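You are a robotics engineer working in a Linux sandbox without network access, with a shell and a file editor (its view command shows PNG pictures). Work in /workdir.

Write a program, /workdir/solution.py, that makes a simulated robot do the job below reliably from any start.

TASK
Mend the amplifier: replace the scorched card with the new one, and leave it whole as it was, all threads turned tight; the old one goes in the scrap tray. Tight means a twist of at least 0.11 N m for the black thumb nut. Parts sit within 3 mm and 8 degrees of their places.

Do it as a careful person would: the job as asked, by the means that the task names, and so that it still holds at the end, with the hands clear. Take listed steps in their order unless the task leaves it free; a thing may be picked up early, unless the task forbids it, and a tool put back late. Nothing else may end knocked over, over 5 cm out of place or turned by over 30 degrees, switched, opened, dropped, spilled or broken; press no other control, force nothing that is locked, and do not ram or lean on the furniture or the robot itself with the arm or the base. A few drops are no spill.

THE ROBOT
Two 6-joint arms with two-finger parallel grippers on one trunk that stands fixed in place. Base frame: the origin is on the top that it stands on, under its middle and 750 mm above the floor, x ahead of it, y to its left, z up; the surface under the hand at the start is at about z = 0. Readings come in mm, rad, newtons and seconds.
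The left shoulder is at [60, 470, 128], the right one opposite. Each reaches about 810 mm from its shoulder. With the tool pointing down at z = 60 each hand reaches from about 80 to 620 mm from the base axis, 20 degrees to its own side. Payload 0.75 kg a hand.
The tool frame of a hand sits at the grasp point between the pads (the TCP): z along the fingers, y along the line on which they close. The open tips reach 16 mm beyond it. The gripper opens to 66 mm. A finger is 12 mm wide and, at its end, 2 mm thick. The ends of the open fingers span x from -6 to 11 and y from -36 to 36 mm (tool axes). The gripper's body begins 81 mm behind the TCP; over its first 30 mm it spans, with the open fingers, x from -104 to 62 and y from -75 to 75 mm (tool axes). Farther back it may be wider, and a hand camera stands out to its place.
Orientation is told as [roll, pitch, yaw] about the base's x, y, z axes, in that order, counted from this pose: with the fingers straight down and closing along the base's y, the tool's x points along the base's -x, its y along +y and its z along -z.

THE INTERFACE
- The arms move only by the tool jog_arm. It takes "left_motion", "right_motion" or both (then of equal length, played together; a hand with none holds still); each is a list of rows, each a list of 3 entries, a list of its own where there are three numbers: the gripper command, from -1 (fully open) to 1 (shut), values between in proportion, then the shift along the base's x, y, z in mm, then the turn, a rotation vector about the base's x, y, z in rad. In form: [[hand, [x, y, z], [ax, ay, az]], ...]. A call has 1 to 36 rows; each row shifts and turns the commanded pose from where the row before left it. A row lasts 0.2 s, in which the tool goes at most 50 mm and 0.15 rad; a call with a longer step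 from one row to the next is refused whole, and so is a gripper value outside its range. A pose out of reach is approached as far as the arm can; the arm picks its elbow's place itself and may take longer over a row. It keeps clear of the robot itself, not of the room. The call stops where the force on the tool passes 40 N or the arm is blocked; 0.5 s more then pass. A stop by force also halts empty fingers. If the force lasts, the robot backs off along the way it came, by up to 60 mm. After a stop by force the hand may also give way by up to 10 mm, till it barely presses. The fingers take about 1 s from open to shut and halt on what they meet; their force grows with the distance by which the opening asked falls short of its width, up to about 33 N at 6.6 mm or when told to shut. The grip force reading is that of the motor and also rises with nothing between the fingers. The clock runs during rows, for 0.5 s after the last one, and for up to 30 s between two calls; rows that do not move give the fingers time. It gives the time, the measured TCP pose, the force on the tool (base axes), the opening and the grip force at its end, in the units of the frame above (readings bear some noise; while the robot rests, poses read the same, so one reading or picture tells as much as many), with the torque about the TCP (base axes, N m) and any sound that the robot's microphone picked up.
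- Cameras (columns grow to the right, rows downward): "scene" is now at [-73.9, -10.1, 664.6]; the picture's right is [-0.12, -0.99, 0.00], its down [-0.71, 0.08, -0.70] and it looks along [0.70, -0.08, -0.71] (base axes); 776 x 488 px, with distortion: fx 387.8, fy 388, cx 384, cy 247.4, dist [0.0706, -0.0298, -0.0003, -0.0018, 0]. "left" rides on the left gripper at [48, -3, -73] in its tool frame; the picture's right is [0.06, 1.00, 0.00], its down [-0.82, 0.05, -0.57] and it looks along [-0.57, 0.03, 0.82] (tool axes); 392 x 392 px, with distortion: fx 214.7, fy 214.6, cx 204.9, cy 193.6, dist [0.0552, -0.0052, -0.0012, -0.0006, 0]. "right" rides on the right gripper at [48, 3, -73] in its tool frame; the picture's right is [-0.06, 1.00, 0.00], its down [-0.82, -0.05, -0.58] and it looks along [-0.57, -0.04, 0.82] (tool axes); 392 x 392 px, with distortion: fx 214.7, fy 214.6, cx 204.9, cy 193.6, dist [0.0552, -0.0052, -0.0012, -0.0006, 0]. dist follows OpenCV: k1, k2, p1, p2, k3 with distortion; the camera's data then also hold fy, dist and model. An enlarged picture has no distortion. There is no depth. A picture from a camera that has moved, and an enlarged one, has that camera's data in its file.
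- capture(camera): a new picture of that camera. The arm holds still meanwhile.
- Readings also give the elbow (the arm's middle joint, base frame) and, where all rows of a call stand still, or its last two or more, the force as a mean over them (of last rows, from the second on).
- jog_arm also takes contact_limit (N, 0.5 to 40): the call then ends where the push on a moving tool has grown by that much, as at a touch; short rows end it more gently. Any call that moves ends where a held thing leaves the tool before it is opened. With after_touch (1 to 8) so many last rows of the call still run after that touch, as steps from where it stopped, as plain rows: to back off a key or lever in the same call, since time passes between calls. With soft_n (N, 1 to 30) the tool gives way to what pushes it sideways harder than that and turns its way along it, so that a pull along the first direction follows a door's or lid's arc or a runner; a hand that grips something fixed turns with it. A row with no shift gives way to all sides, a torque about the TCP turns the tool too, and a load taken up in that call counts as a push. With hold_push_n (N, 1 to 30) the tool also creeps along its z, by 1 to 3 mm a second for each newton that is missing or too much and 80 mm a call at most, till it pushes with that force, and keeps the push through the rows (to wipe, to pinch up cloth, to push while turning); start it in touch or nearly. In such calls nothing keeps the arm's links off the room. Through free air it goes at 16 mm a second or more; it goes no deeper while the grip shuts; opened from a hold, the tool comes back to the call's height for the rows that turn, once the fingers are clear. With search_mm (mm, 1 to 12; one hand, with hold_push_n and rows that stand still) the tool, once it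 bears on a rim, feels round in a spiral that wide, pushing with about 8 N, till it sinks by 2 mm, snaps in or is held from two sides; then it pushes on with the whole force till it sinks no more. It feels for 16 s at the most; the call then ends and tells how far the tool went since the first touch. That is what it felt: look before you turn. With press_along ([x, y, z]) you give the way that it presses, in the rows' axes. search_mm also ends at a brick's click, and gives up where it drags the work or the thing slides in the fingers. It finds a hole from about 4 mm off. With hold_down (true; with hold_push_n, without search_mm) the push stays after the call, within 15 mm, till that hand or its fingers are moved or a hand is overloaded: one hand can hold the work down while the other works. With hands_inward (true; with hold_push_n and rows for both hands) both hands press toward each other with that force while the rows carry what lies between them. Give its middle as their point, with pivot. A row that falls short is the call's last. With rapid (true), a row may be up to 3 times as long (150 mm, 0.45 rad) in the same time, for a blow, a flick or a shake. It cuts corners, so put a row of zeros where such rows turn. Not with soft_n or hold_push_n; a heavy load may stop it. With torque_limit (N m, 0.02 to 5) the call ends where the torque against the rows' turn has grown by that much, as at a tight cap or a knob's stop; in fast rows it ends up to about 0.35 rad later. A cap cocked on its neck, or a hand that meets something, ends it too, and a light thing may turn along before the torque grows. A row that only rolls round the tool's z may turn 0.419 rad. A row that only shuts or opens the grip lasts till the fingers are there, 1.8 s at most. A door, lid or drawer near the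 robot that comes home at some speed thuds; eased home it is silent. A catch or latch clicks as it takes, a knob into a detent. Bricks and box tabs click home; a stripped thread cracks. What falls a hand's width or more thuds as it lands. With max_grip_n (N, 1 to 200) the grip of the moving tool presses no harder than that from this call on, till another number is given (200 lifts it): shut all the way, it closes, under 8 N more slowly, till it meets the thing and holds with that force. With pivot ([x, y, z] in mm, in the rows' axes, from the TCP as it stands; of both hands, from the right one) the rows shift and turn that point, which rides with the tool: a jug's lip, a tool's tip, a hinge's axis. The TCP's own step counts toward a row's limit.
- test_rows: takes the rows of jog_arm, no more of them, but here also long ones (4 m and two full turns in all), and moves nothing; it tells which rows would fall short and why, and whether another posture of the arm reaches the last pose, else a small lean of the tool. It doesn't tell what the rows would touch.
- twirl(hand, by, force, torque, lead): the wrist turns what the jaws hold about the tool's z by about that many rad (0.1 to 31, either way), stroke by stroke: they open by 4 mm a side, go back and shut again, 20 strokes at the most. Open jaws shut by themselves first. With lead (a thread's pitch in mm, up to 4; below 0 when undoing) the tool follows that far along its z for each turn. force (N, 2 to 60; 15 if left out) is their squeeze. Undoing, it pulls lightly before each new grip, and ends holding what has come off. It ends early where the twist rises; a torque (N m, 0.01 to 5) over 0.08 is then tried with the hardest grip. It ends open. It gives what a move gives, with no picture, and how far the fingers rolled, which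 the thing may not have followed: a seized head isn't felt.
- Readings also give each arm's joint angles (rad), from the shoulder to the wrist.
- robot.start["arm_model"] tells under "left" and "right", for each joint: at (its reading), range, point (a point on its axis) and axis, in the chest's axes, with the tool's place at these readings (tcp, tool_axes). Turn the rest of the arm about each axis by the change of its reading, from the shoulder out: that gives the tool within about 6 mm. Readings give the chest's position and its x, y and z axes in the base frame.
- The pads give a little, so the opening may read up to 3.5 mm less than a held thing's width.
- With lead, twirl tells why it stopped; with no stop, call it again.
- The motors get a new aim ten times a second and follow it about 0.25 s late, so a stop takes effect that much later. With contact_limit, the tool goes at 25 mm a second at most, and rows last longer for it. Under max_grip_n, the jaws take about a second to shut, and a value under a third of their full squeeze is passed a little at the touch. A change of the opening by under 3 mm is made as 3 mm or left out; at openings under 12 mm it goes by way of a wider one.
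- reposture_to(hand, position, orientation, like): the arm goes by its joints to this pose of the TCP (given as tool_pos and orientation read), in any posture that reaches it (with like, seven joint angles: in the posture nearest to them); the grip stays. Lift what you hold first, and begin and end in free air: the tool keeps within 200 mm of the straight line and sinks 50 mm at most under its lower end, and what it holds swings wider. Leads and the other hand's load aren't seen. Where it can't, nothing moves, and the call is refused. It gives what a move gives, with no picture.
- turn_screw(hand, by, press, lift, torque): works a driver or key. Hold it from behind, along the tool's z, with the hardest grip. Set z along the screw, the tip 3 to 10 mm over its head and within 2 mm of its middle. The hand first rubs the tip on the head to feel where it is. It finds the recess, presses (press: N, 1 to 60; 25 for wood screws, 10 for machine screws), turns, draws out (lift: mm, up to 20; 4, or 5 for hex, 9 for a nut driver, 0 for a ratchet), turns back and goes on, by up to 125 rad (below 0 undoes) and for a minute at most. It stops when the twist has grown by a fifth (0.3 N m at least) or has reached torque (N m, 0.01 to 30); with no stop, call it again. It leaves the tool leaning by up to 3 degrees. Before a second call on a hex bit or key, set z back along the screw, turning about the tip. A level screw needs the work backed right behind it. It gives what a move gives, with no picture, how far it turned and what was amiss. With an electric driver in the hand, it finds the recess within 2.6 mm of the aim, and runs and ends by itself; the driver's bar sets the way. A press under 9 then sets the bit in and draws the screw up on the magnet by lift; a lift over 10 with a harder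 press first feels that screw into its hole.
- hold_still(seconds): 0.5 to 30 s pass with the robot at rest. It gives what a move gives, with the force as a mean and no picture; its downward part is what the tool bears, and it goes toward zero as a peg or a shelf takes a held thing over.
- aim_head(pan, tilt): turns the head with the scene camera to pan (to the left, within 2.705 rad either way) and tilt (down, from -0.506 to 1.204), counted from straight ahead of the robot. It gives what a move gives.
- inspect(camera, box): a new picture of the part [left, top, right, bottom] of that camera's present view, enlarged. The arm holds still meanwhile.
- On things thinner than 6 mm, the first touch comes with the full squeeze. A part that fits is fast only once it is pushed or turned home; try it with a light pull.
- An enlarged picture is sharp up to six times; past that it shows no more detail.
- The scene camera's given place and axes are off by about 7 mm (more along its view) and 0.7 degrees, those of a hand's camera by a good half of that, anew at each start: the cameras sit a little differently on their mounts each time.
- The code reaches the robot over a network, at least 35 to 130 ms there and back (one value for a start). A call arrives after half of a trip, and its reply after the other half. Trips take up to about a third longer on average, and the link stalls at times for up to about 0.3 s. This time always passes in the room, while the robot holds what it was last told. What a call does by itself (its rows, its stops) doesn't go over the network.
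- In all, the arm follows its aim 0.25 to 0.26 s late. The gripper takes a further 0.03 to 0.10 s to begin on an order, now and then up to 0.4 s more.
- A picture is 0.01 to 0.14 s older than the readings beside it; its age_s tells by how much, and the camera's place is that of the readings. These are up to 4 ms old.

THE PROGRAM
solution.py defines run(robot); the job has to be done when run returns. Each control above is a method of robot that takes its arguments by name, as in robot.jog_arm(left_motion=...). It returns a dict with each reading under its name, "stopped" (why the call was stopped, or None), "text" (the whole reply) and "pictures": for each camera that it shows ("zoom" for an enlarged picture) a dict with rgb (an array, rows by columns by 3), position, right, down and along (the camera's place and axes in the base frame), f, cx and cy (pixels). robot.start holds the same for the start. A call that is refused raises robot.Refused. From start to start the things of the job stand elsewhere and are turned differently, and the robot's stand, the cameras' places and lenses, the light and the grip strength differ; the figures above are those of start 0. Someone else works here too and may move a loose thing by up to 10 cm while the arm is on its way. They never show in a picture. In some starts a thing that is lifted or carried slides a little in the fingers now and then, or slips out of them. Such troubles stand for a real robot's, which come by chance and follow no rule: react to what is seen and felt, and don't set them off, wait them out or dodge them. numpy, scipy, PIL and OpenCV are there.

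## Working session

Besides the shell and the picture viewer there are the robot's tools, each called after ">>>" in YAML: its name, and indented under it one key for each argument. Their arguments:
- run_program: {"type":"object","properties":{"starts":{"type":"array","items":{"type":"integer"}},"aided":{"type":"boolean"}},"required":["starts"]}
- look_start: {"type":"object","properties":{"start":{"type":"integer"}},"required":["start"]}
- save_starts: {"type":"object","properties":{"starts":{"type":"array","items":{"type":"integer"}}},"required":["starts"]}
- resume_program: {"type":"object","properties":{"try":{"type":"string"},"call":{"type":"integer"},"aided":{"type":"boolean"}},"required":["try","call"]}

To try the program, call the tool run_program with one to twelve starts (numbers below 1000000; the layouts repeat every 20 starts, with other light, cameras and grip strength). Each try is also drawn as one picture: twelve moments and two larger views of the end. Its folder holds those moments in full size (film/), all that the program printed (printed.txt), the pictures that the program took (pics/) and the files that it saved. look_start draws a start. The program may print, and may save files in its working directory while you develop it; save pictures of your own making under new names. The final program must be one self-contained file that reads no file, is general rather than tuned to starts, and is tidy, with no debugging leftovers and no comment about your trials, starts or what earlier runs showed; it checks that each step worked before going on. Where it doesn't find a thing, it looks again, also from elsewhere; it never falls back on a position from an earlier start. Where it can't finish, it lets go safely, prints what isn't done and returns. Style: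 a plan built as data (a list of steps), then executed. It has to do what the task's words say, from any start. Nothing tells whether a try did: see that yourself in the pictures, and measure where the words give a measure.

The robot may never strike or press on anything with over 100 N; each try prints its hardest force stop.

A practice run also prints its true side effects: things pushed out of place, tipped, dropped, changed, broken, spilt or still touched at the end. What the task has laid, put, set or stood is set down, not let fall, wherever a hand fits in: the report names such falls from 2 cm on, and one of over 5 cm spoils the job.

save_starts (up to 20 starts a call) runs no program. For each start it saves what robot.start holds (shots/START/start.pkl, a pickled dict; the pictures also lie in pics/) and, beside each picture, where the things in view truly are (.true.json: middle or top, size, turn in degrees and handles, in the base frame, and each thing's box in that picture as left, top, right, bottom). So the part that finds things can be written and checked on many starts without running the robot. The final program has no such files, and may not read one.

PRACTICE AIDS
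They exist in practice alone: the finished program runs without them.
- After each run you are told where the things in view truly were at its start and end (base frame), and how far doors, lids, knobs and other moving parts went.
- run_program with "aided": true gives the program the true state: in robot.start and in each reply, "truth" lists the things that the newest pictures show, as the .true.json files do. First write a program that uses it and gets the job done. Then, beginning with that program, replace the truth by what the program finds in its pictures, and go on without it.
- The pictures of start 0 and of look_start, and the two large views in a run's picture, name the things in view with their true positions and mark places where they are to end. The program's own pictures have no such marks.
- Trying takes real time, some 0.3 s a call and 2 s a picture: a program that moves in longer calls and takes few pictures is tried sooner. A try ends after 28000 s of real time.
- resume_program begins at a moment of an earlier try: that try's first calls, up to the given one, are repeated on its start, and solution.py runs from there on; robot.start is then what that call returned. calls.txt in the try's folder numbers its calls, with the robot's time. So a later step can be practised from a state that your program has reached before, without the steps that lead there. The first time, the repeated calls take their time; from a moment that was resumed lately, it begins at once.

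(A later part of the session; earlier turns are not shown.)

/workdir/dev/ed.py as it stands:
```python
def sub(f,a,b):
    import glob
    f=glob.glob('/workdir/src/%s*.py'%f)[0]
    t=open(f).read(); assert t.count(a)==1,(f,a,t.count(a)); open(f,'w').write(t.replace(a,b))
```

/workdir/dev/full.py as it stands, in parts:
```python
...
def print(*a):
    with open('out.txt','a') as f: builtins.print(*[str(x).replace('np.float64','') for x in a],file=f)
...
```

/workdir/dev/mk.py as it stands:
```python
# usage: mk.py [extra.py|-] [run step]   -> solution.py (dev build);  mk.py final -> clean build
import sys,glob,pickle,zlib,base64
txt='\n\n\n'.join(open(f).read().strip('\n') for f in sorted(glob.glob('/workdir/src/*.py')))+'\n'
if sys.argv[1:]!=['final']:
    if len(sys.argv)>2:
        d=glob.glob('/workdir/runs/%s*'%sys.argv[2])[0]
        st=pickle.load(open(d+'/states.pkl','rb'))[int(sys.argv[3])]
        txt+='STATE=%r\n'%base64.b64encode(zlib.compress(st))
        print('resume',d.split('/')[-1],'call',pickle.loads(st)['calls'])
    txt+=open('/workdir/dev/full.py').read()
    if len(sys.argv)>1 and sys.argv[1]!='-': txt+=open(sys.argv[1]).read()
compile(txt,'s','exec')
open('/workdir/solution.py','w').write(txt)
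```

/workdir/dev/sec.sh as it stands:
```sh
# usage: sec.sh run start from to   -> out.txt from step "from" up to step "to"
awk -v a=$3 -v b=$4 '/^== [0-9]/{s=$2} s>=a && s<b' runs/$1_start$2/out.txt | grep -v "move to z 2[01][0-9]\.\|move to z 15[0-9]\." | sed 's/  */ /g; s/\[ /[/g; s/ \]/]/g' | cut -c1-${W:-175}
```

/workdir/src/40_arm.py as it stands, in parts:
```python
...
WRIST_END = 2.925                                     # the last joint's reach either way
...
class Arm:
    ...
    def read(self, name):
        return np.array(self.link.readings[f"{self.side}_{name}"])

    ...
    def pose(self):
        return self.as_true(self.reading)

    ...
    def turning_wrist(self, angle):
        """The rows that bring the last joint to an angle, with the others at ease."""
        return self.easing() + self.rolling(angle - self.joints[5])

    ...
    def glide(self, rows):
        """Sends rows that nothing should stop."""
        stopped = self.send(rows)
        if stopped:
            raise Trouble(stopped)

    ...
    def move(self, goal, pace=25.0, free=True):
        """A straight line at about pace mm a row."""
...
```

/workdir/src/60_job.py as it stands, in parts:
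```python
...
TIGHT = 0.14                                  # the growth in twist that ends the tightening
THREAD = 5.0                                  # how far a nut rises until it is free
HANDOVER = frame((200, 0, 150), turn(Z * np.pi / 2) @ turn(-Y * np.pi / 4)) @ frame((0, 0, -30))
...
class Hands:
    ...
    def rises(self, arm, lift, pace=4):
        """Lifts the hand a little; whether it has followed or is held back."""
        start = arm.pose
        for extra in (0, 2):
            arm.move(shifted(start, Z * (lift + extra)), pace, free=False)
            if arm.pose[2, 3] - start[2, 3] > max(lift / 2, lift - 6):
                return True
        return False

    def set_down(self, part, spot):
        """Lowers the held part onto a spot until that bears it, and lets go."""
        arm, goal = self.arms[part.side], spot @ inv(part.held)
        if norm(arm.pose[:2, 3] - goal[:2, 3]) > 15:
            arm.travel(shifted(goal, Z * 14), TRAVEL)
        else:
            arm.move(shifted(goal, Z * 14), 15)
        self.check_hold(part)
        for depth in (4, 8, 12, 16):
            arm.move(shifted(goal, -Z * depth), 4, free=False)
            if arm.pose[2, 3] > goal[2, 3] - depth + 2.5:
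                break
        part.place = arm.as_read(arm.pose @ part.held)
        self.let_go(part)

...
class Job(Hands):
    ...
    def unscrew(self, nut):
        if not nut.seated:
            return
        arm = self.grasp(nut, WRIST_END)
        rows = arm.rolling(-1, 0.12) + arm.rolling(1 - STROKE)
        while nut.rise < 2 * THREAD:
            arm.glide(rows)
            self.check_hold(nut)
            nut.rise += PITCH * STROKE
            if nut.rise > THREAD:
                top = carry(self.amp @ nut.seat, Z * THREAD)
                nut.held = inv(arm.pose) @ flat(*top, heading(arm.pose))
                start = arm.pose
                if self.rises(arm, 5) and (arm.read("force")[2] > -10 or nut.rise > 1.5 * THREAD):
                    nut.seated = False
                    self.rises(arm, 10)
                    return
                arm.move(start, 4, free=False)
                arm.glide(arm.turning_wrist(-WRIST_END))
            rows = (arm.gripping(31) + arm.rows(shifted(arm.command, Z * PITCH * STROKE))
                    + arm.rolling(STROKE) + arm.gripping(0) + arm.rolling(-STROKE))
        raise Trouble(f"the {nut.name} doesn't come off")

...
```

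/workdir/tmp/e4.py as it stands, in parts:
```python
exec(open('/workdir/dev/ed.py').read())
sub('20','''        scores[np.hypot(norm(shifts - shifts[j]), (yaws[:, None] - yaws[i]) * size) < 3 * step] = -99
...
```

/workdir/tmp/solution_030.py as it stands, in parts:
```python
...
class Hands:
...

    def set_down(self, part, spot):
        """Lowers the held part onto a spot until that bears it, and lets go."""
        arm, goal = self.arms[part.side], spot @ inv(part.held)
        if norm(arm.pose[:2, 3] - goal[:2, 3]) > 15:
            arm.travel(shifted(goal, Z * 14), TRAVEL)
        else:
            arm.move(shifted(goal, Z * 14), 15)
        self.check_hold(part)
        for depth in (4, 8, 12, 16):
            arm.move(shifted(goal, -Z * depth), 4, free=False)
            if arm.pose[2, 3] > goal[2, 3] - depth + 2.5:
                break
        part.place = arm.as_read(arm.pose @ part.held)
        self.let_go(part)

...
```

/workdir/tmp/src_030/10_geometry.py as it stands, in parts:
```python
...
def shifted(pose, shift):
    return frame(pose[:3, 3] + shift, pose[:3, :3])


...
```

```bash
cd /workdir; python3 - <<'E'
exec(open('/workdir/dev/ed.py').read())
sub('60','''        """Lifts the hand a little; whether it has followed or is held back."""
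        start = arm.pose
        for extra in (0, 2):
            arm.move(shifted(start, Z * (lift + extra)), pace, free=False)
            if arm.pose[2, 3] - start[2, 3] > max(lift / 2, lift - 6):
                return True
        return False
''','''        """Lifts the hand a little, till it follows or pulls; returns whether it has followed."""
        start = arm.pose
        for extra in range(0, 9, 2):
            arm.move(shifted(start, Z * (lift + extra)), pace, free=False)
            if arm.pose[2, 3] - start[2, 3] > max(lift / 2, lift - 6):
                return True
            if extra and arm.read("force")[2] < PULL:
                break
        return False
''')
sub('60','''(arm.read("force")[2] > -10 or nut.rise > 1.5 * THREAD)''','''(arm.read("force")[2] > PULL or nut.rise > 1.5 * THREAD)''')
sub('60','''                arm.move(start, 4, free=False)
                arm.glide(arm.turning_wrist(-WRIST_END))
''','''                self.lower(arm, start, 0)
                arm.glide(arm.turning_wrist(-WRIST_END))
''')
sub('60','''        for depth in (4, 8, 12, 16):
            arm.move(shifted(goal, -Z * depth), 4, free=False)
            if arm.pose[2, 3] > goal[2, 3] - depth + 2.5:
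                break
        part.place''','''        self.lower(arm, goal)
        part.place''') if False else None
sub('60','''THREAD = 5.0 ''','''PULL = -10                                    # a force reading that is more than friction, in N
THREAD = 5.0 ''')
E
grep -n "self.lower" src/60_job*; cat dev/ed.py
```

```text
411:                self.lower(arm, start, 0)
def sub(f,a,b):
    import glob
    f=glob.glob('/workdir/src/%s*.py'%f)[0]
    t=open(f).read(); assert t.count(a)==1,(f,a,t.count(a)); open(f,'w').write(t.replace(a,b))
```

```bash
cd /workdir; python3 - <<'E'
exec(open('/workdir/dev/ed.py').read())
sub('60','''                self.lower(arm, start, 0)
''','''                self.sink_to(arm, start)
''')
sub('60','''    def set_down(self, part, spot):''','''    def sink_to(self, arm, pose):
        """Brings the hand back down to a pose, however the joints stick."""
        for extra in range(0, 9, 2):
            arm.move(shifted(pose, -Z * extra), 4, free=False)
            if arm.pose[2, 3] < pose[2, 3] + 0.5:
                return

    def set_down(self, part, spot):''')
E
python3 dev/mk.py; diff <(python3 - <<'E'
import glob
print('\n\n\n'.join(open(f).read().strip('\n') for f in sorted(glob.glob('/workdir/src/*.py'))))
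E
) tmp/solution_030.py
```

```text
1028d1027
< PULL = -10                                    # a force reading that is more than friction, in N
1297c1296
<         """Lifts the hand a little, till it follows or pulls; returns whether it has followed."""
---
>         """Lifts the hand a little; whether it has followed or is held back."""
1299c1298
<         for extra in range(0, 9, 2):
---
>         for extra in (0, 2):
1303,1304d1301
<             if extra and arm.read("force")[2] < PULL:
<                 break
1307,1313d1303
<     def sink_to(self, arm, pose):
<         """Brings the hand back down to a pose, however the joints stick."""
<         for extra in range(0, 9, 2):
<             arm.move(shifted(pose, -Z * extra), 4, free=False)
<             if arm.pose[2, 3] < pose[2, 3] + 0.5:
<                 return
< 
1435c1425
<                 if self.rises(arm, 5) and (arm.read("force")[2] > PULL or nut.rise > 1.5 * THREAD):
---
>                 if self.rises(arm, 5) and (arm.read("force")[2] > -10 or nut.rise > 1.5 * THREAD):
1439c1429
<                 self.sink_to(arm, start)
---
>                 arm.move(start, 4, free=False)
```

>>> run_program:
  starts: [105,101,106,107,108,109,111,112,113,114,115,118]
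  aided: true

```text
start 105: the program ran to its end; ended at 1025 s after 478 calls; force stops 0; side effects: none; picture: runs/036_start105/film.png
truly, at the start (base frame, mm): amplifier lid middle [340.0, 20.0, 76.0], turned -90.0 degrees; new card middle [315.0, 237.0, 14.0], turned -171.0 degrees; black thumb nut middle [289.0, 101.0, 73.0], turned -90.0 degrees; black thumb nut middle [391.0, 101.0, 73.0], turned -90.0 degrees; black thumb nut middle [289.0, -61.0, 73.0], turned -90.0 degrees; black thumb nut middle [391.0, -61.0, 73.0], turned -90.0 degrees; scrap top [390.0, -250.0, 9.0], turned -90.0 degrees; bench amplifier middle [335.0, 20.0, 40.0], turned -90.0 degrees; repair tray middle [330.0, 20.0, 7.0], turned -90.0 degrees; scrap tray middle [390.0, -250.0, 16.0], turned -90.0 degrees; amplifier leaflet middle [597.0, -117.0, 133.0], turned -86.0 degrees; team t-shirt middle [602.0, 262.0, 44.0], its own corners (two of the hem, then the upper outer ends) [[509.0, 255.0, 3.0], [612.0, 281.0, 2.0], [521.0, 138.0, 12.0], [534.0, 322.0, 1.0]], the middle of its top edge [711.0, 231.0, 4.0], 12% lying open
truly, at the end (base frame, mm): amplifier lid middle [338.0, 20.0, 76.0], turned -91.0 degrees; black thumb nut middle [288.0, 101.0, 73.0], turned 33.0 degrees; black thumb nut middle [390.0, 100.0, 73.0], turned 11.0 degrees; black thumb nut middle [286.0, -61.0, 73.0], turned 12.0 degrees; black thumb nut middle [388.0, -62.0, 73.0], turned 24.0 degrees; scorched card middle [391.0, -248.0, 28.0], turned -91.0 degrees; scrap top [390.0, -250.0, 9.0], turned -90.0 degrees; scrap tray middle [390.0, -250.0, 16.0], turned -90.0 degrees; team t-shirt middle [602.0, 262.0, 44.0], its own corners (two of the hem, then the upper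 outer ends) [[509.0, 255.0, 3.0], [612.0, 281.0, 2.0], [521.0, 138.0, 12.0], [534.0, 322.0, 1.0]], the middle of its top edge [711.0, 231.0, 4.0], 12% lying open

start 101: the program ran to its end; ended at 1083 s after 520 calls; force stops 0; side effects: none; picture: runs/036_start101/film.png
truly, at the start (base frame, mm): amplifier lid middle [340.0, 70.0, 76.0], turned -90.0 degrees; new card middle [322.0, 261.0, 14.0], turned 135.0 degrees; black thumb nut middle [289.0, 151.0, 73.0], turned -90.0 degrees; black thumb nut middle [391.0, 151.0, 73.0], turned -90.0 degrees; black thumb nut middle [289.0, -11.0, 73.0], turned -90.0 degrees; black thumb nut middle [391.0, -11.0, 73.0], turned -90.0 degrees; scrap top [390.0, -200.0, 9.0], turned -90.0 degrees; bench amplifier middle [335.0, 70.0, 40.0], turned -90.0 degrees; repair tray middle [330.0, 70.0, 7.0], turned -90.0 degrees; scrap tray middle [390.0, -200.0, 16.0], turned -90.0 degrees; amplifier leaflet middle [604.0, -194.0, 133.0], turned -90.0 degrees; team t-shirt middle [602.0, 312.0, 44.0], its own corners (two of the hem, then the upper outer ends) [[509.0, 305.0, 3.0], [612.0, 331.0, 2.0], [521.0, 188.0, 12.0], [534.0, 372.0, 1.0]], the middle of its top edge [711.0, 281.0, 4.0], 12% lying open
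truly, at the end (base frame, mm): amplifier lid middle [336.0, 68.0, 76.0], turned -90.0 degrees; black thumb nut middle [286.0, 150.0, 73.0], turned 44.0 degrees; black thumb nut middle [388.0, 150.0, 73.0], turned 15.0 degrees; black thumb nut middle [286.0, -12.0, 73.0], turned 11.0 degrees; black thumb nut middle [388.0, -12.0, 73.0], turned -3.0 degrees; scorched card middle [392.0, -195.0, 28.0], turned -90.0 degrees; scrap top [390.0, -200.0, 9.0], turned -90.0 degrees; scrap tray middle [390.0, -200.0, 16.0], turned -90.0 degrees; team t-shirt middle [602.0, 312.0, 44.0], its own corners (two of the hem, then the upper outer ends) [[509.0, 305.0, 3.0], [612.0, 331.0, 2.0], [521.0, 188.0, 12.0], [534.0, 372.0, 1.0]], the middle of its top edge [711.0, 281.0, 4.0], 12% lying open; bench amplifier middle [331.0, 69.0, 40.0], turned -90.0 degrees; repair tray middle [330.0, 70.0, 7.0], turned -90.0 degrees

start 106: the program ran to its end; ended at 1095 s after 532 calls; force stops 0; side effects: none; picture: runs/036_start106/film.png
truly, at the start (base frame, mm): amplifier lid middle [340.0, 20.0, 76.0], turned -90.0 degrees; new card middle [295.0, 248.0, 14.0], turned 7.0 degrees; black thumb nut middle [289.0, 101.0, 73.0], turned -90.0 degrees; black thumb nut middle [391.0, 101.0, 73.0], turned -90.0 degrees; black thumb nut middle [289.0, -61.0, 73.0], turned -90.0 degrees; black thumb nut middle [391.0, -61.0, 73.0], turned -90.0 degrees; scrap top [390.0, -250.0, 9.0], turned -90.0 degrees; bench amplifier middle [335.0, 20.0, 40.0], turned -90.0 degrees; repair tray middle [330.0, 20.0, 7.0], turned -90.0 degrees; scrap tray middle [390.0, -250.0, 16.0], turned -90.0 degrees; amplifier leaflet middle [602.0, -153.0, 133.0], turned -88.0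 degrees; team t-shirt middle [602.0, 263.0, 44.0], its own corners (two of the hem, then the upper outer ends) [[509.0, 255.0, 3.0], [612.0, 281.0, 2.0], [521.0, 139.0, 12.0], [534.0, 322.0, 1.0]], the middle of its top edge [711.0, 231.0, 4.0], 12% lying open
truly, at the end (base frame, mm): amplifier lid middle [338.0, 20.0, 76.0], turned -91.0 degrees; black thumb nut middle [289.0, 102.0, 73.0], turned 29.0 degrees; black thumb nut middle [391.0, 100.0, 73.0], turned 18.0 degrees; black thumb nut middle [285.0, -60.0, 73.0], turned 34.0 degrees; black thumb nut middle [387.0, -62.0, 73.0], turned 25.0 degrees; scorched card middle [393.0, -249.0, 28.0], turned -91.0 degrees; scrap top [390.0, -250.0, 9.0], turned -90.0 degrees; scrap tray middle [390.0, -250.0, 16.0], turned -90.0 degrees; team t-shirt middle [602.0, 263.0, 44.0], its own corners (two of the hem, then the upper outer ends) [[509.0, 255.0, 3.0], [612.0, 281.0, 2.0], [521.0, 139.0, 12.0], [534.0, 322.0, 1.0]], the middle of its top edge [711.0, 231.0, 4.0], 12% lying open

start 107: the program ran to its end; ended at 1082 s after 524 calls; force stops 0; side effects: none; picture: runs/036_start107/film.png
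truly, at the start (base frame, mm): amplifier lid middle [340.0, 20.0, 76.0], turned -90.0 degrees; new card middle [316.0, 237.0, 14.0], turned 73.0 degrees; black thumb nut middle [289.0, 101.0, 73.0], turned -90.0 degrees; black thumb nut middle [391.0, 101.0, 73.0], turned -90.0 degrees; black thumb nut middle [289.0, -61.0, 73.0], turned -90.0 degrees; black thumb nut middle [391.0, -61.0, 73.0], turned -90.0 degrees; scrap top [390.0, -250.0, 9.0], turned -90.0 degrees; bench amplifier middle [335.0, 20.0, 40.0], turned -90.0 degrees; repair tray middle [330.0, 20.0, 7.0], turned -90.0 degrees; scrap tray middle [390.0, -250.0, 16.0], turned -90.0 degrees; amplifier leaflet middle [599.0, -198.0, 133.0], turned -94.0 degrees; team t-shirt middle [602.0, 262.0, 44.0], its own corners (two of the hem, then the upper outer ends) [[509.0, 255.0, 3.0], [612.0, 281.0, 2.0], [521.0, 138.0, 12.0], [534.0, 322.0, 1.0]], the middle of its top edge [711.0, 231.0, 4.0], 12% lying open
truly, at the end (base frame, mm): amplifier lid middle [337.0, 17.0, 76.0], turned -92.0 degrees; black thumb nut middle [288.0, 100.0, 73.0], turned 37.0 degrees; black thumb nut middle [390.0, 97.0, 73.0], turned 14.0 degrees; black thumb nut middle [283.0, -62.0, 73.0], turned 41.0 degrees; black thumb nut middle [385.0, -65.0, 73.0], turned -5.0 degrees; scorched card middle [393.0, -248.0, 28.0], turned -91.0 degrees; scrap top [390.0, -250.0, 9.0], turned -90.0 degrees; scrap tray middle [390.0, -250.0, 16.0], turned -90.0 degrees; team t-shirt middle [602.0, 262.0, 44.0], its own corners (two of the hem, then the upper outer ends) [[509.0, 255.0, 3.0], [612.0, 281.0, 2.0], [521.0, 138.0, 12.0], [534.0, 322.0, 1.0]], the middle of its top edge [711.0, 231.0, 4.0], 12% lying open

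start 108: the program ran to its end; ended at 1124 s after 625 calls; force stops 0; side effects: none; picture: runs/036_start108/film.png
truly, at the start (base frame, mm): amplifier lid middle [340.0, 20.0, 76.0], turned -90.0 degrees; new card middle [326.0, 193.0, 14.0], turned -23.0 degrees; black thumb nut middle [289.0, 101.0, 73.0], turned -90.0 degrees; black thumb nut middle [391.0, 101.0, 73.0], turned -90.0 degrees; black thumb nut middle [289.0, -61.0, 73.0], turned -90.0 degrees; black thumb nut middle [391.0, -61.0, 73.0], turned -90.0 degrees; scrap top [390.0, -250.0, 9.0], turned -90.0 degrees; bench amplifier middle [335.0, 20.0, 40.0], turned -90.0 degrees; repair tray middle [330.0, 20.0, 7.0], turned -90.0 degrees; scrap tray middle [390.0, -250.0, 16.0], turned -90.0 degrees; amplifier leaflet middle [626.0, -174.0, 133.0], turned -90.0 degrees; team t-shirt middle [602.0, 262.0, 44.0], its own corners (two of the hem, then the upper outer ends) [[509.0, 255.0, 3.0], [612.0, 281.0, 2.0], [521.0, 138.0, 12.0], [534.0, 322.0, 1.0]], the middle of its top edge [711.0, 231.0, 4.0], 12% lying open
truly, at the end (base frame, mm): amplifier lid middle [341.0, 20.0, 76.0], turned -90.0 degrees; black thumb nut middle [289.0, 101.0, 73.0], turned 33.0 degrees; black thumb nut middle [391.0, 101.0, 73.0], turned 25.0 degrees; black thumb nut middle [240.0, 42.0, 16.0], turned -167.0 degrees; black thumb nut middle [225.0, -259.0, 12.0], turned -164.0 degrees; scorched card middle [393.0, -249.0, 28.0], turned -90.0 degrees; scrap top [390.0, -250.0, 9.0], turned -90.0 degrees; scrap tray middle [390.0, -250.0, 16.0], turned -90.0 degrees; team t-shirt middle [602.0, 262.0, 44.0], its own corners (two of the hem, then the upper outer ends) [[509.0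, 255.0, 3.0], [612.0, 281.0, 2.0], [521.0, 138.0, 12.0], [534.0, 322.0, 1.0]], the middle of its top edge [711.0, 231.0, 4.0], 12% lying open
GAVE UP at tighten the front right nut

start 109: the program ran to its end; ended at 871 s after 424 calls; force stops 0; side effects: none; picture: runs/036_start109/film.png
truly, at the start (base frame, mm): amplifier lid middle [340.0, -30.0, 76.0], turned -90.0 degrees; new card middle [342.0, 197.0, 14.0], turned -153.0 degrees; black thumb nut middle [289.0, 51.0, 73.0], turned -90.0 degrees; black thumb nut middle [391.0, 51.0, 73.0], turned -90.0 degrees; black thumb nut middle [289.0, -111.0, 73.0], turned -90.0 degrees; black thumb nut middle [391.0, -111.0, 73.0], turned -90.0 degrees; scrap top [390.0, -300.0, 9.0], turned -90.0 degrees; scrap tray middle [390.0, -300.0, 16.0], turned -90.0 degrees; bench amplifier middle [334.0, -30.0, 40.0], turned -90.0 degrees; repair tray middle [330.0, -30.0, 7.0], turned -90.0 degrees; amplifier leaflet middle [616.0, -171.0, 133.0], turned -90.0 degrees; team t-shirt middle [602.0, 212.0, 44.0], its own corners (two of the hem, then the upper outer ends) [[509.0, 205.0, 3.0], [612.0, 231.0, 2.0], [521.0, 88.0, 12.0], [534.0, 272.0, 1.0]], the middle of its top edge [711.0, 181.0, 4.0], 12% lying open
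truly, at the end (base frame, mm): yellow retainer bar middle [278.0, -219.0, 11.0], turned -90.0 degrees; amplifier lid middle [101.0, -199.0, 13.0], turned -88.0 degrees; new card middle [313.0, 323.0, 14.0], turned -91.0 degrees; black thumb nut middle [226.0, 189.0, 12.0], turned -42.0 degrees; black thumb nut middle [227.0, 252.0, 12.0], turned -46.0 degrees; black thumb nut middle [223.0, -249.0, 12.0], turned -131.0 degrees; black thumb nut middle [225.0, -311.0, 12.0], turned -130.0 degrees; scorched card middle [395.0, -293.0, 28.0], turned -88.0 degrees; scrap top [390.0, -300.0, 9.0], turned -90.0 degrees; scrap tray middle [390.0, -300.0, 16.0], turned -90.0 degrees
GAVE UP at plug in the new card

start 111: the program ran to its end; ended at 1090 s after 501 calls; force stops 0; side effects: none; picture: runs/036_start111/film.png
truly, at the start (base frame, mm): amplifier lid middle [340.0, 20.0, 76.0], turned -90.0 degrees; new card middle [308.0, 249.0, 14.0], turned -151.0 degrees; black thumb nut middle [289.0, 101.0, 73.0], turned -90.0 degrees; black thumb nut middle [391.0, 101.0, 73.0], turned -90.0 degrees; black thumb nut middle [289.0, -61.0, 73.0], turned -90.0 degrees; black thumb nut middle [391.0, -61.0, 73.0], turned -90.0 degrees; scrap top [390.0, -250.0, 9.0], turned -90.0 degrees; bench amplifier middle [335.0, 20.0, 40.0], turned -90.0 degrees; repair tray middle [330.0, 20.0, 7.0], turned -90.0 degrees; scrap tray middle [390.0, -250.0, 16.0], turned -90.0 degrees; amplifier leaflet middle [599.0, -197.0, 133.0], turned -87.0 degrees; team t-shirt middle [602.0, 262.0, 44.0], its own corners (two of the hem, then the upper outer ends) [[509.0, 255.0, 3.0], [612.0, 281.0, 2.0], [521.0, 138.0, 12.0], [534.0, 322.0, 1.0]], the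 middle of its top edge [711.0, 231.0, 4.0], 12% lying open
truly, at the end (base frame, mm): amplifier lid middle [341.0, 23.0, 75.0], turned -88.0 degrees; black thumb nut middle [287.0, 102.0, 73.0], turned 25.0 degrees; black thumb nut middle [389.0, 105.0, 73.0], turned 31.0 degrees; black thumb nut middle [292.0, -60.0, 73.0], turned 14.0 degrees; black thumb nut middle [394.0, -57.0, 73.0], turned 24.0 degrees; scorched card middle [418.0, -247.0, 18.0], turned -90.0 degrees; scrap top [391.0, -250.0, 9.0], turned -90.0 degrees; scrap tray middle [391.0, -250.0, 16.0], turned -90.0 degrees

start 112: the program ran to its end; ended at 1080 s after 504 calls; force stops 0; side effects: none; picture: runs/036_start112/film.png
truly, at the start (base frame, mm): amplifier lid middle [340.0, 20.0, 76.0], turned -90.0 degrees; new card middle [398.0, 153.0, 14.0], turned 157.0 degrees; black thumb nut middle [289.0, 101.0, 73.0], turned -90.0 degrees; black thumb nut middle [391.0, 101.0, 73.0], turned -90.0 degrees; black thumb nut middle [289.0, -61.0, 73.0], turned -90.0 degrees; black thumb nut middle [391.0, -61.0, 73.0], turned -90.0 degrees; scrap top [390.0, -250.0, 9.0], turned -90.0 degrees; bench amplifier middle [335.0, 20.0, 40.0], turned -90.0 degrees; scrap tray middle [390.0, -250.0, 16.0], turned -90.0 degrees; repair tray middle [330.0, 20.0, 7.0], turned -90.0 degrees; amplifier leaflet middle [590.0, -245.0, 133.0], turned -88.0 degrees; team t-shirt middle [602.0, 262.0, 44.0], its own corners (two of the hem, then the upper outer ends) [[509.0, 255.0, 3.0], [612.0, 281.0, 2.0], [521.0, 138.0, 12.0], [534.0, 322.0, 1.0]], the middle of its top edge [711.0, 231.0, 4.0], 12% lying open
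truly, at the end (base frame, mm): amplifier lid middle [339.0, 19.0, 75.0], turned -91.0 degrees; black thumb nut middle [289.0, 101.0, 73.0], turned 22.0 degrees; black thumb nut middle [391.0, 99.0, 73.0], turned 8.0 degrees; black thumb nut middle [286.0, -61.0, 73.0], turned 26.0 degrees; black thumb nut middle [388.0, -63.0, 73.0], turned 18.0 degrees; scorched card middle [391.0, -249.0, 28.0], turned -91.0 degrees; scrap top [390.0, -250.0, 9.0], turned -90.0 degrees; scrap tray middle [390.0, -250.0, 16.0], turned -90.0 degrees; amplifier leaflet middle [590.0, -245.0, 133.0], turned -88.0 degrees

start 113: the program ran to its end; ended at 1030 s after 480 calls; force stops 0; side effects: none; picture: runs/036_start113/film.png
truly, at the start (base frame, mm): amplifier lid middle [340.0, 20.0, 76.0], turned -90.0 degrees; new card middle [291.0, 188.0, 14.0], turned -36.0 degrees; black thumb nut middle [289.0, 101.0, 73.0], turned -90.0 degrees; black thumb nut middle [391.0, 101.0, 73.0], turned -90.0 degrees; black thumb nut middle [289.0, -61.0, 73.0], turned -90.0 degrees; black thumb nut middle [391.0, -61.0, 73.0], turned -90.0 degrees; scrap top [390.0, -250.0, 9.0], turned -90.0 degrees; bench amplifier middle [335.0, 20.0, 40.0], turned -90.0 degrees; repair tray middle [330.0, 20.0, 7.0], turned -90.0 degrees; scrap tray middle [390.0, -250.0, 16.0], turned -90.0 degrees; amplifier leaflet middle [594.0, -220.0, 133.0], turned -93.0 degrees; team t-shirt middle [602.0, 262.0, 44.0], its own corners (two of the hem, then the upper outer ends) [[509.0, 255.0, 3.0], [612.0, 281.0, 2.0], [521.0, 138.0, 12.0], [534.0, 322.0, 1.0]], the middle of its top edge [711.0, 231.0, 4.0], 12% lying open
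truly, at the end (base frame, mm): amplifier lid middle [339.0, 21.0, 75.0], turned -90.0 degrees; black thumb nut middle [288.0, 102.0, 73.0], turned -4.0 degrees; black thumb nut middle [390.0, 101.0, 73.0], turned 10.0 degrees; black thumb nut middle [287.0, -60.0, 73.0], turned 29.0 degrees; black thumb nut middle [389.0, -61.0, 73.0], turned 21.0 degrees; scorched card middle [391.0, -247.0, 28.0], turned -91.0 degrees; scrap top [390.0, -250.0, 9.0], turned -90.0 degrees; scrap tray middle [390.0, -250.0, 16.0], turned -90.0 degrees; amplifier leaflet middle [594.0, -220.0, 133.0], turned -93.0 degrees

start 114: the program ran to its end; ended at 1053 s after 503 calls; force stops 0; side effects: none; picture: runs/036_start114/film.png
truly, at the start (base frame, mm): amplifier lid middle [340.0, 70.0, 76.0], turned -90.0 degrees; new card middle [310.0, 304.0, 14.0], turned 46.0 degrees; black thumb nut middle [289.0, 151.0, 73.0], turned -90.0 degrees; black thumb nut middle [391.0, 151.0, 73.0], turned -90.0 degrees; black thumb nut middle [289.0, -11.0, 73.0], turned -90.0 degrees; black thumb nut middle [391.0, -11.0, 73.0], turned -90.0 degrees; scrap top [390.0, -200.0, 9.0], turned -90.0 degrees; bench amplifier middle [335.0, 70.0, 40.0], turned -90.0 degrees; repair tray middle [330.0, 70.0, 7.0], turned -90.0 degrees; scrap tray middle [390.0, -200.0, 16.0], turned -90.0 degrees; amplifier leaflet middle [612.0, -112.0, 133.0], turned -93.0 degrees; team t-shirt middle [602.0, 312.0, 44.0], its own corners (two of the hem, then the upper outer ends) [[509.0, 305.0, 3.0], [612.0, 331.0, 2.0], [521.0, 188.0, 12.0], [534.0, 372.0, 1.0]], the middle of its top edge [711.0, 281.0, 4.0], 12% lying open
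truly, at the end (base frame, mm): amplifier lid middle [336.0, 69.0, 75.0], turned -91.0 degrees; black thumb nut middle [287.0, 150.0, 73.0], turned 14.0 degrees; black thumb nut middle [389.0, 148.0, 73.0], turned 31.0 degrees; black thumb nut middle [284.0, -11.0, 73.0], turned 13.0 degrees; black thumb nut middle [386.0, -14.0, 73.0], turned -21.0 degrees; scorched card middle [391.0, -200.0, 28.0], turned -91.0 degrees; scrap top [390.0, -200.0, 9.0], turned -90.0 degrees; scrap tray middle [390.0, -200.0, 16.0], turned -90.0 degrees; bench amplifier middle [331.0, 69.0, 40.0], turned -91.0 degrees; team t-shirt middle [602.0, 312.0, 44.0], its own corners (two of the hem, then the upper outer ends) [[509.0, 305.0, 3.0], [612.0, 331.0, 2.0], [521.0, 188.0, 12.0], [534.0, 372.0, 1.0]], the middle of its top edge [711.0, 281.0, 4.0], 12% lying open; repair tray middle [330.0, 70.0, 7.0], turned -90.0 degrees

start 115: the program ran to its end; ended at 1088 s after 504 calls; force stops 0; side effects: none; picture: runs/036_start115/film.png
truly, at the start (base frame, mm): amplifier lid middle [340.0, 20.0, 76.0], turned -90.0 degrees; new card middle [436.0, 83.0, 14.0], turned 107.0 degrees; black thumb nut middle [289.0, 101.0, 73.0], turned -90.0 degrees; black thumb nut middle [391.0, 101.0, 73.0], turned -90.0 degrees; black thumb nut middle [289.0, -61.0, 73.0], turned -90.0 degrees; black thumb nut middle [391.0, -61.0, 73.0], turned -90.0 degrees; scrap top [390.0, -250.0, 9.0], turned -90.0 degrees; bench amplifier middle [335.0, 20.0, 40.0], turned -90.0 degrees; repair tray middle [330.0, 20.0, 7.0], turned -90.0 degrees; scrap tray middle [390.0, -250.0, 16.0], turned -90.0 degrees; amplifier leaflet middle [602.0, -135.0, 133.0], turned -92.0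 degrees; team t-shirt middle [602.0, 262.0, 44.0], its own corners (two of the hem, then the upper outer ends) [[509.0, 255.0, 3.0], [612.0, 281.0, 2.0], [521.0, 138.0, 12.0], [534.0, 322.0, 1.0]], the middle of its top edge [711.0, 231.0, 4.0], 12% lying open
truly, at the end (base frame, mm): amplifier lid middle [335.0, 24.0, 76.0], turned -90.0 degrees; black thumb nut middle [286.0, 104.0, 73.0], turned 34.0 degrees; black thumb nut middle [388.0, 103.0, 73.0], turned 16.0 degrees; black thumb nut middle [285.0, -58.0, 73.0], turned 2.0 degrees; black thumb nut middle [387.0, -59.0, 73.0], turned -9.0 degrees; scorched card middle [391.0, -250.0, 28.0], turned -91.0 degrees; scrap top [390.0, -250.0, 9.0], turned -90.0 degrees; scrap tray middle [390.0, -250.0, 16.0], turned -90.0 degrees; team t-shirt middle [602.0, 262.0, 44.0], its own corners (two of the hem, then the upper outer ends) [[509.0, 255.0, 3.0], [612.0, 281.0, 2.0], [521.0, 138.0, 12.0], [534.0, 322.0, 1.0]], the middle of its top edge [711.0, 231.0, 4.0], 12% lying open

start 118: the program ran to its end; ended at 1049 s after 492 calls; force stops 0; side effects: none; picture: runs/036_start118/film.png
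truly, at the start (base frame, mm): amplifier lid middle [340.0, 20.0, 76.0], turned -90.0 degrees; new card middle [362.0, 238.0, 14.0], turned 152.0 degrees; black thumb nut middle [289.0, 101.0, 73.0], turned -90.0 degrees; black thumb nut middle [391.0, 101.0, 73.0], turned -90.0 degrees; black thumb nut middle [289.0, -61.0, 73.0], turned -90.0 degrees; black thumb nut middle [391.0, -61.0, 73.0], turned -90.0 degrees; scrap top [390.0, -250.0, 9.0], turned -90.0 degrees; scrap tray middle [390.0, -250.0, 16.0], turned -90.0 degrees; bench amplifier middle [335.0, 20.0, 40.0], turned -90.0 degrees; repair tray middle [330.0, 20.0, 7.0], turned -90.0 degrees; amplifier leaflet middle [590.0, -122.0, 133.0], turned -92.0 degrees; team t-shirt middle [602.0, 262.0, 44.0], its own corners (two of the hem, then the upper outer ends) [[509.0, 255.0, 3.0], [612.0, 281.0, 2.0], [521.0, 138.0, 12.0], [534.0, 322.0, 1.0]], the middle of its top edge [711.0, 231.0, 4.0], 12% lying open
truly, at the end (base frame, mm): amplifier lid middle [341.0, 19.0, 76.0], turned -90.0 degrees; black thumb nut middle [289.0, 101.0, 73.0], turned 43.0 degrees; black thumb nut middle [391.0, 100.0, 73.0], turned 23.0 degrees; black thumb nut middle [288.0, -61.0, 73.0], turned 37.0 degrees; black thumb nut middle [390.0, -62.0, 73.0], turned 20.0 degrees; scorched card middle [418.0, -258.0, 18.0], turned -90.0 degrees; scrap top [391.0, -250.0, 9.0], turned -90.0 degrees; scrap tray middle [391.0, -250.0, 16.0], turned -90.0 degrees; team t-shirt middle [602.0, 262.0, 44.0], its own corners (two of the hem, then the upper outer ends) [[509.0, 255.0, 3.0], [612.0, 281.0, 2.0], [521.0, 138.0, 12.0], [534.0, 322.0, 1.0]], the middle of its top edge [711.0, 231.0, 4.0], 12% lying open
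```

```bash
cd /workdir; for d in runs/036_start*; do grep -H "^Trouble\|GAVE\|STOPPED.*\(force\|left the\)" $d/out.txt; done | sed 's/runs\///; s/\/out.txt:Trouble while trying to//' | cut -c1-150; W=190 bash dev/sec.sh 036 108 22 24 | head -70
```

```text
036_start106 start the front right nut: the front right nut isn't seen where it should be
036_start108 tighten the front right nut: the front right nut isn't in the hand
036_start108/out.txt:431 STOPPED stopped in row 5 (right hand): the held thing left the tool; the comma
036_start108 tighten the front right nut: stopped in row 5 (right hand): the held thing left the tool; the commanded pose is now the measured one
036_start108 tighten the front right nut: the front right nut isn't in the hand
036_start108 tighten the front right nut: the front right nut isn't in the hand
036_start108/out.txt:484 STOPPED stopped in row 2 (right hand): the held thing left the tool; the comma
036_start108 tighten the front right nut: the front right nut isn't in the hand
036_start108/out.txt:485 STOPPED stopped in row 1 (right hand): the held thing left the tool; the comma
036_start108 tighten the front right nut: the front right nut is nowhere to be seen
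036_start108 tighten the front right nut: the front right nut is nowhere to be seen
036_start108 tighten the front right nut: the front right nut is nowhere to be seen
036_start108/out.txt:GAVE UP
036_start109 plug in the new card: the new card isn't seen where it should be
036_start109 plug in the new card: the new card isn't seen where it should be
036_start109 plug in the new card: the new card isn't seen where it should be
036_start109 plug in the new card: the new card isn't seen where it should be
036_start109 plug in the new card: the new card isn't seen where it should be
036_start109 plug in the new card: the new card isn't seen where it should be
036_start109 plug in the new card: the new card isn't seen where it should be
036_start109 plug in the new card: the new card isn't seen where it should be
036_start109/out.txt:GAVE UP
036_start112 start the rear right nut: the rear right nut isn't seen where it should be
036_start115 start the rear left nut: the rear left nut isn't seen where it should be
== 22 start the front right nut | call 394 t 803 real 2146
397 recognise dark 42/0.88 42/0.88 42/0.88 41/0.87 4/0.09 [(array([231. , -204.7, 5.2]), 0)] [3] near [224.1 -207.1 6.5] 1
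399 pick_up:front right nut 35 0.72 [-3.3 -1.2 -0. -0. 0. 0.]
401 pick_up:front right nut 35 0.74 [-0.9 -0.2 0.5 -0. 0. 0.]
402 settle 0.7 r [226.7 -207.1 24.] q6 1.13 gap 35.8 F [0.2 0.7 2.7]
403 grip r [226.7 -207.2 23.7] q6 1.13 gap 20.4 F [-1.1 -0.9 0.] est [226.7 -206.2 5.5] true [226. -200. 12.] y-166 t1
404 move to z 49.7 r [225.9 -207.9 48.2] q6 1.13 gap 20.4 F [0.4 -0.7 -5.3] est [225.9 -206.9 30.] true [225. -200. 37.] y-166 t0
405 gauge:front right nut 27 0.76 [-0.3 -0.5 -0.1 0. 0. -0.]
407 fix 153 0.81 [3.8 3.1 0.8 1.3 -1.9 -0.1]
409 fix 122 0.77 [-0.3 0.3 -0.2 0.3 -0. 0.2]
410 gauge:front right nut 31 0.90 [-0. -0. -0. 0. 0. 0.]
415 settle 0.4 r [286.4 -70.1 94.] q6 -2.14 gap 20.4 F [-1.5 -4.2 -1.3] est [287.3 -69.9 75.6] true [290. -60. 83.] y23 t1
416 move to z 85.9 r [288.3 -68.9 91.7] q6 -2.13 gap 20.4 F [2. 2.4 14.6] est [289.3 -68.7 73.3] true [292. -59. 81.] y23 t2
417 push -4 amp [([334.0, 20.0, 40.0], 0)] r [288.5 -68.6 91.7] q6 -2.13 gap 20.4 F [-4.5 -5.8 8.] est [289.5 -68.4 73.3] true [292. -59. 81.] y23 t2
418 rub r [291.3 -68.7 89.9] q6 -2.13 gap 20.4 F [2. 3.2 6.7] est [292.3 -68.3 71.5] true [294. -59. 80.] y24 t15
== 23 tighten the front right nut | call 421 t 842 real 2243
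423 fix 219 0.72 [0.2 0.4 0. 0.1 0. -0.2]
425 fix 196 0.69 [-0.2 -0.1 0.1 -0. 0.1 0.2]
428 settle 1.7 r [285.9 -70.7 87.3] q6 -2.91 gap 36.4 F [-0.6 -2.1 -0.8]
Trouble while trying to tighten the front right nut: the front right nut isn't in the hand
431 STOPPED stopped in row 5 (right hand): the held thing left the tool; the comma
Trouble while trying to tighten the front right nut: stopped in row 5 (right hand): the held thing left the tool; the commanded pose is now the measured one
433 move to z 236.9 l [224.7 451.8 236.3] q6 -0.09 gap 36.3 F [-4. -0.2 -4.9]
434 move to z 236.3 l [224.8 451.6 236.5] q6 -0.09 gap 36.3 F [-1.1 0.1 -0.1]
438 move to z 114.4 r [285.9 -69. 113.9] q6 -2.91 gap 36.0 F [-0.1 1.1 -5.]
442 relocate 407 0.80 [1.1 0.4 -0.4 -0.3 0.1 -0.2]
442 relocate 407 0.80 [0.1 0.3 -0.4 -0.3 0.1 -0.]
444 fix 232 0.73 [-0.6 -0.7 -0. -0.1 0.1 0.2]
446 fix 179 0.67 [-0. 0.3 -0.2 0.1 -0.1 0.]
449 settle 1.6 r [287. -70. 86.1] q6 -2.93 gap 36.0 F [-2.3 -2.6 -2.1]
Trouble while trying to tighten the front right nut: the front right nut isn't in the hand
456 move to z 111.4 r [288. -69.4 110.] q6 -2.94 gap 36.1 F [0.3 1.2 -4.9]
460 relocate 409 0.80 [0.1 0.2 -0.3 -0.2 0.1 -0.]
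460 relocate 410 0.81 [0.2 0.3 -0.4 -0.2 0.1 -0.]
462 fix 219 0.72 [0.3 -0.4 0.3 -0.1 -0. 0.]
464 fix 192 0.68 [-0.3 0.1 -0.2 0. -0. 0.]
466 settle 0.4 r [287.8 -70.1 86.7] q6 -2.91 gap 36.1 F [0.3 -0.2 3.6]
Trouble while trying to tighten the front right nut: the front right nut isn't in the hand
473 move to z 111.5 r [287.4 -68.8 113.3] q6 -2.91 gap 36.1 F [0.7 1.4 -5.4]
477 relocate 409 0.80 [0.1 0.3 -0.3 -0.3 0.1 -0.]
477 relocate 410 0.80 [0.1 0.3 -0.4 -0.3 0.1 -0.]
479 fix 228 0.71 [0.3 0.1 0.2 0. 0.1 -0.1]
481 fix 196 0.68 [-0.3 -0. -0.1 -0.1 -0.1 0.1]
483 settle 1.0 r [287.9 -70.1 86.4] q6 -2.91 gap 36.1 F [0.4 1.2 2.4]
484 STOPPED stopped in row 2 (right hand): the held thing left the tool; the comma
Trouble while trying to tighten the front right nut: the front right nut isn't in the hand
485 STOPPED stopped in row 1 (right hand): the held thing left the tool; the comma
490 move to z 114.7 r [288. -70.2 113.4] q6 -2.91 gap 36.0 F [-0.1 1.1 -5.8]
494 relocate 407 0.88 [0.2 0.4 -0.4 -0.3 0.1 0.]
494 relocate 407 0.88 [0.1 0.3 -0.4 -0.3 0.1 0.]
496 recognise dark 24/0.52 20/0.43 20/0.43 17/0.37 16/0.34 [(array([228.4, 36.6, 6.]), -180)] [17] near [288. -69.4 66.] 12
498 recognise dark 18/0.39 18/0.38 17/0.37 17/0.37 16/0.34 [] [] near [228.4 36.6 6.] 12
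500 recognise dark 45/0.95 45/0.95 18/0.39 18/0.38 17/0.36 [(array([287.8, 92.7, 65.7]), -127)] [0] near [288. -69.4 66.] 12
501 recognise dark 46/0.97 46/0.97 14/0.30 13/0.29 11/0.25 [(array([223.5, -268.2, 3.2]), 0)] [0] near [358.4 -178.8 4.] 1
502 recognise dark 20/0.43 13/0.29 11/0.24 8/0.18 8/0.18 [] [] near [529.2 -49.9 4.] 1
503 recognise dark 20/0.42 11/0.24 11/0.23 10/0.23 10/0.21 [] [] near [357.1 -388.8 4.] 1
504 recognise dark 46/0.96 46/0.96 7/0.15 6/0.14 6/0.13 [(array([223.4, -268.1, 3.3]), 0)] [0] near [138.5 -157.4 4.] 1
505 recognise dark 24/0.52 22/0.47 19/0.40 17/0.35 15/0.32 [(array([440.1, 102.2, 5.9]), 0)] [0] near [360.2 111.2 4.] 1
507 recognise dark 36/0.76 36/0.76 12/0.31 12/0.30 13/0.28 [(array([387.3, 92.2, 66.8]), 0)] [0] near [440.1 102.2 5.9] 12
509 recognise dark 20/0.43 14/0.30 14/0.30 8/0.19 8/0.19 [] [] near [140.2 112.6 4.] 1
510 recognise dark 20/0.43 19/0.40 17/0.36 17/0.36 15/0.32 [] [] near [527.7 -289.9 4.] 1
512 recognise dark 16/0.33 10/0.22 10/0.22 9/0.19 6/0.13 [] [] near [469.3 -39.5 4.] 1
514 recognise dark 15/0.32 12/0.25 8/0.17 6/0.21 6/0.18 [] [] near [470. 80.5 4.] 1
516 recognise dark 14/0.30 12/0.27 8/0.17 6/0.19 7/0.15 [] [] near [418.3 -189.2 4.] 1
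518 recognise dark 41/0.85 41/0.85 10/0.23 7/0.17 3/0.21 [(array([224.7, -270. , 3.5]), 0)] [0] near [268.4 -178.2 4.] 1
520 recognise dark 11/0.25 8/0.28 9/0.20 8/0.17 7/0.16 [] [] near [337.4 -328.7 4.] 1
522 recognise dark 16/0.44 11/0.24 6/0.27 8/0.18 6/0.13 [] [] near [199.3 -27.8 4.] 1
524 recognise dark 19/0.41 14/0.37 14/0.30 11/0.29 7/0.15 [] [] near [200.2 102.2 4.] 1
526 recognise dark 7/0.16 6/0.15 1/0.05 0/0.00 0/0.00 [] [] near [98.5 -157.1 4.] 1
Trouble while trying to tighten the front right nut: the front right nut is nowhere to be seen
```

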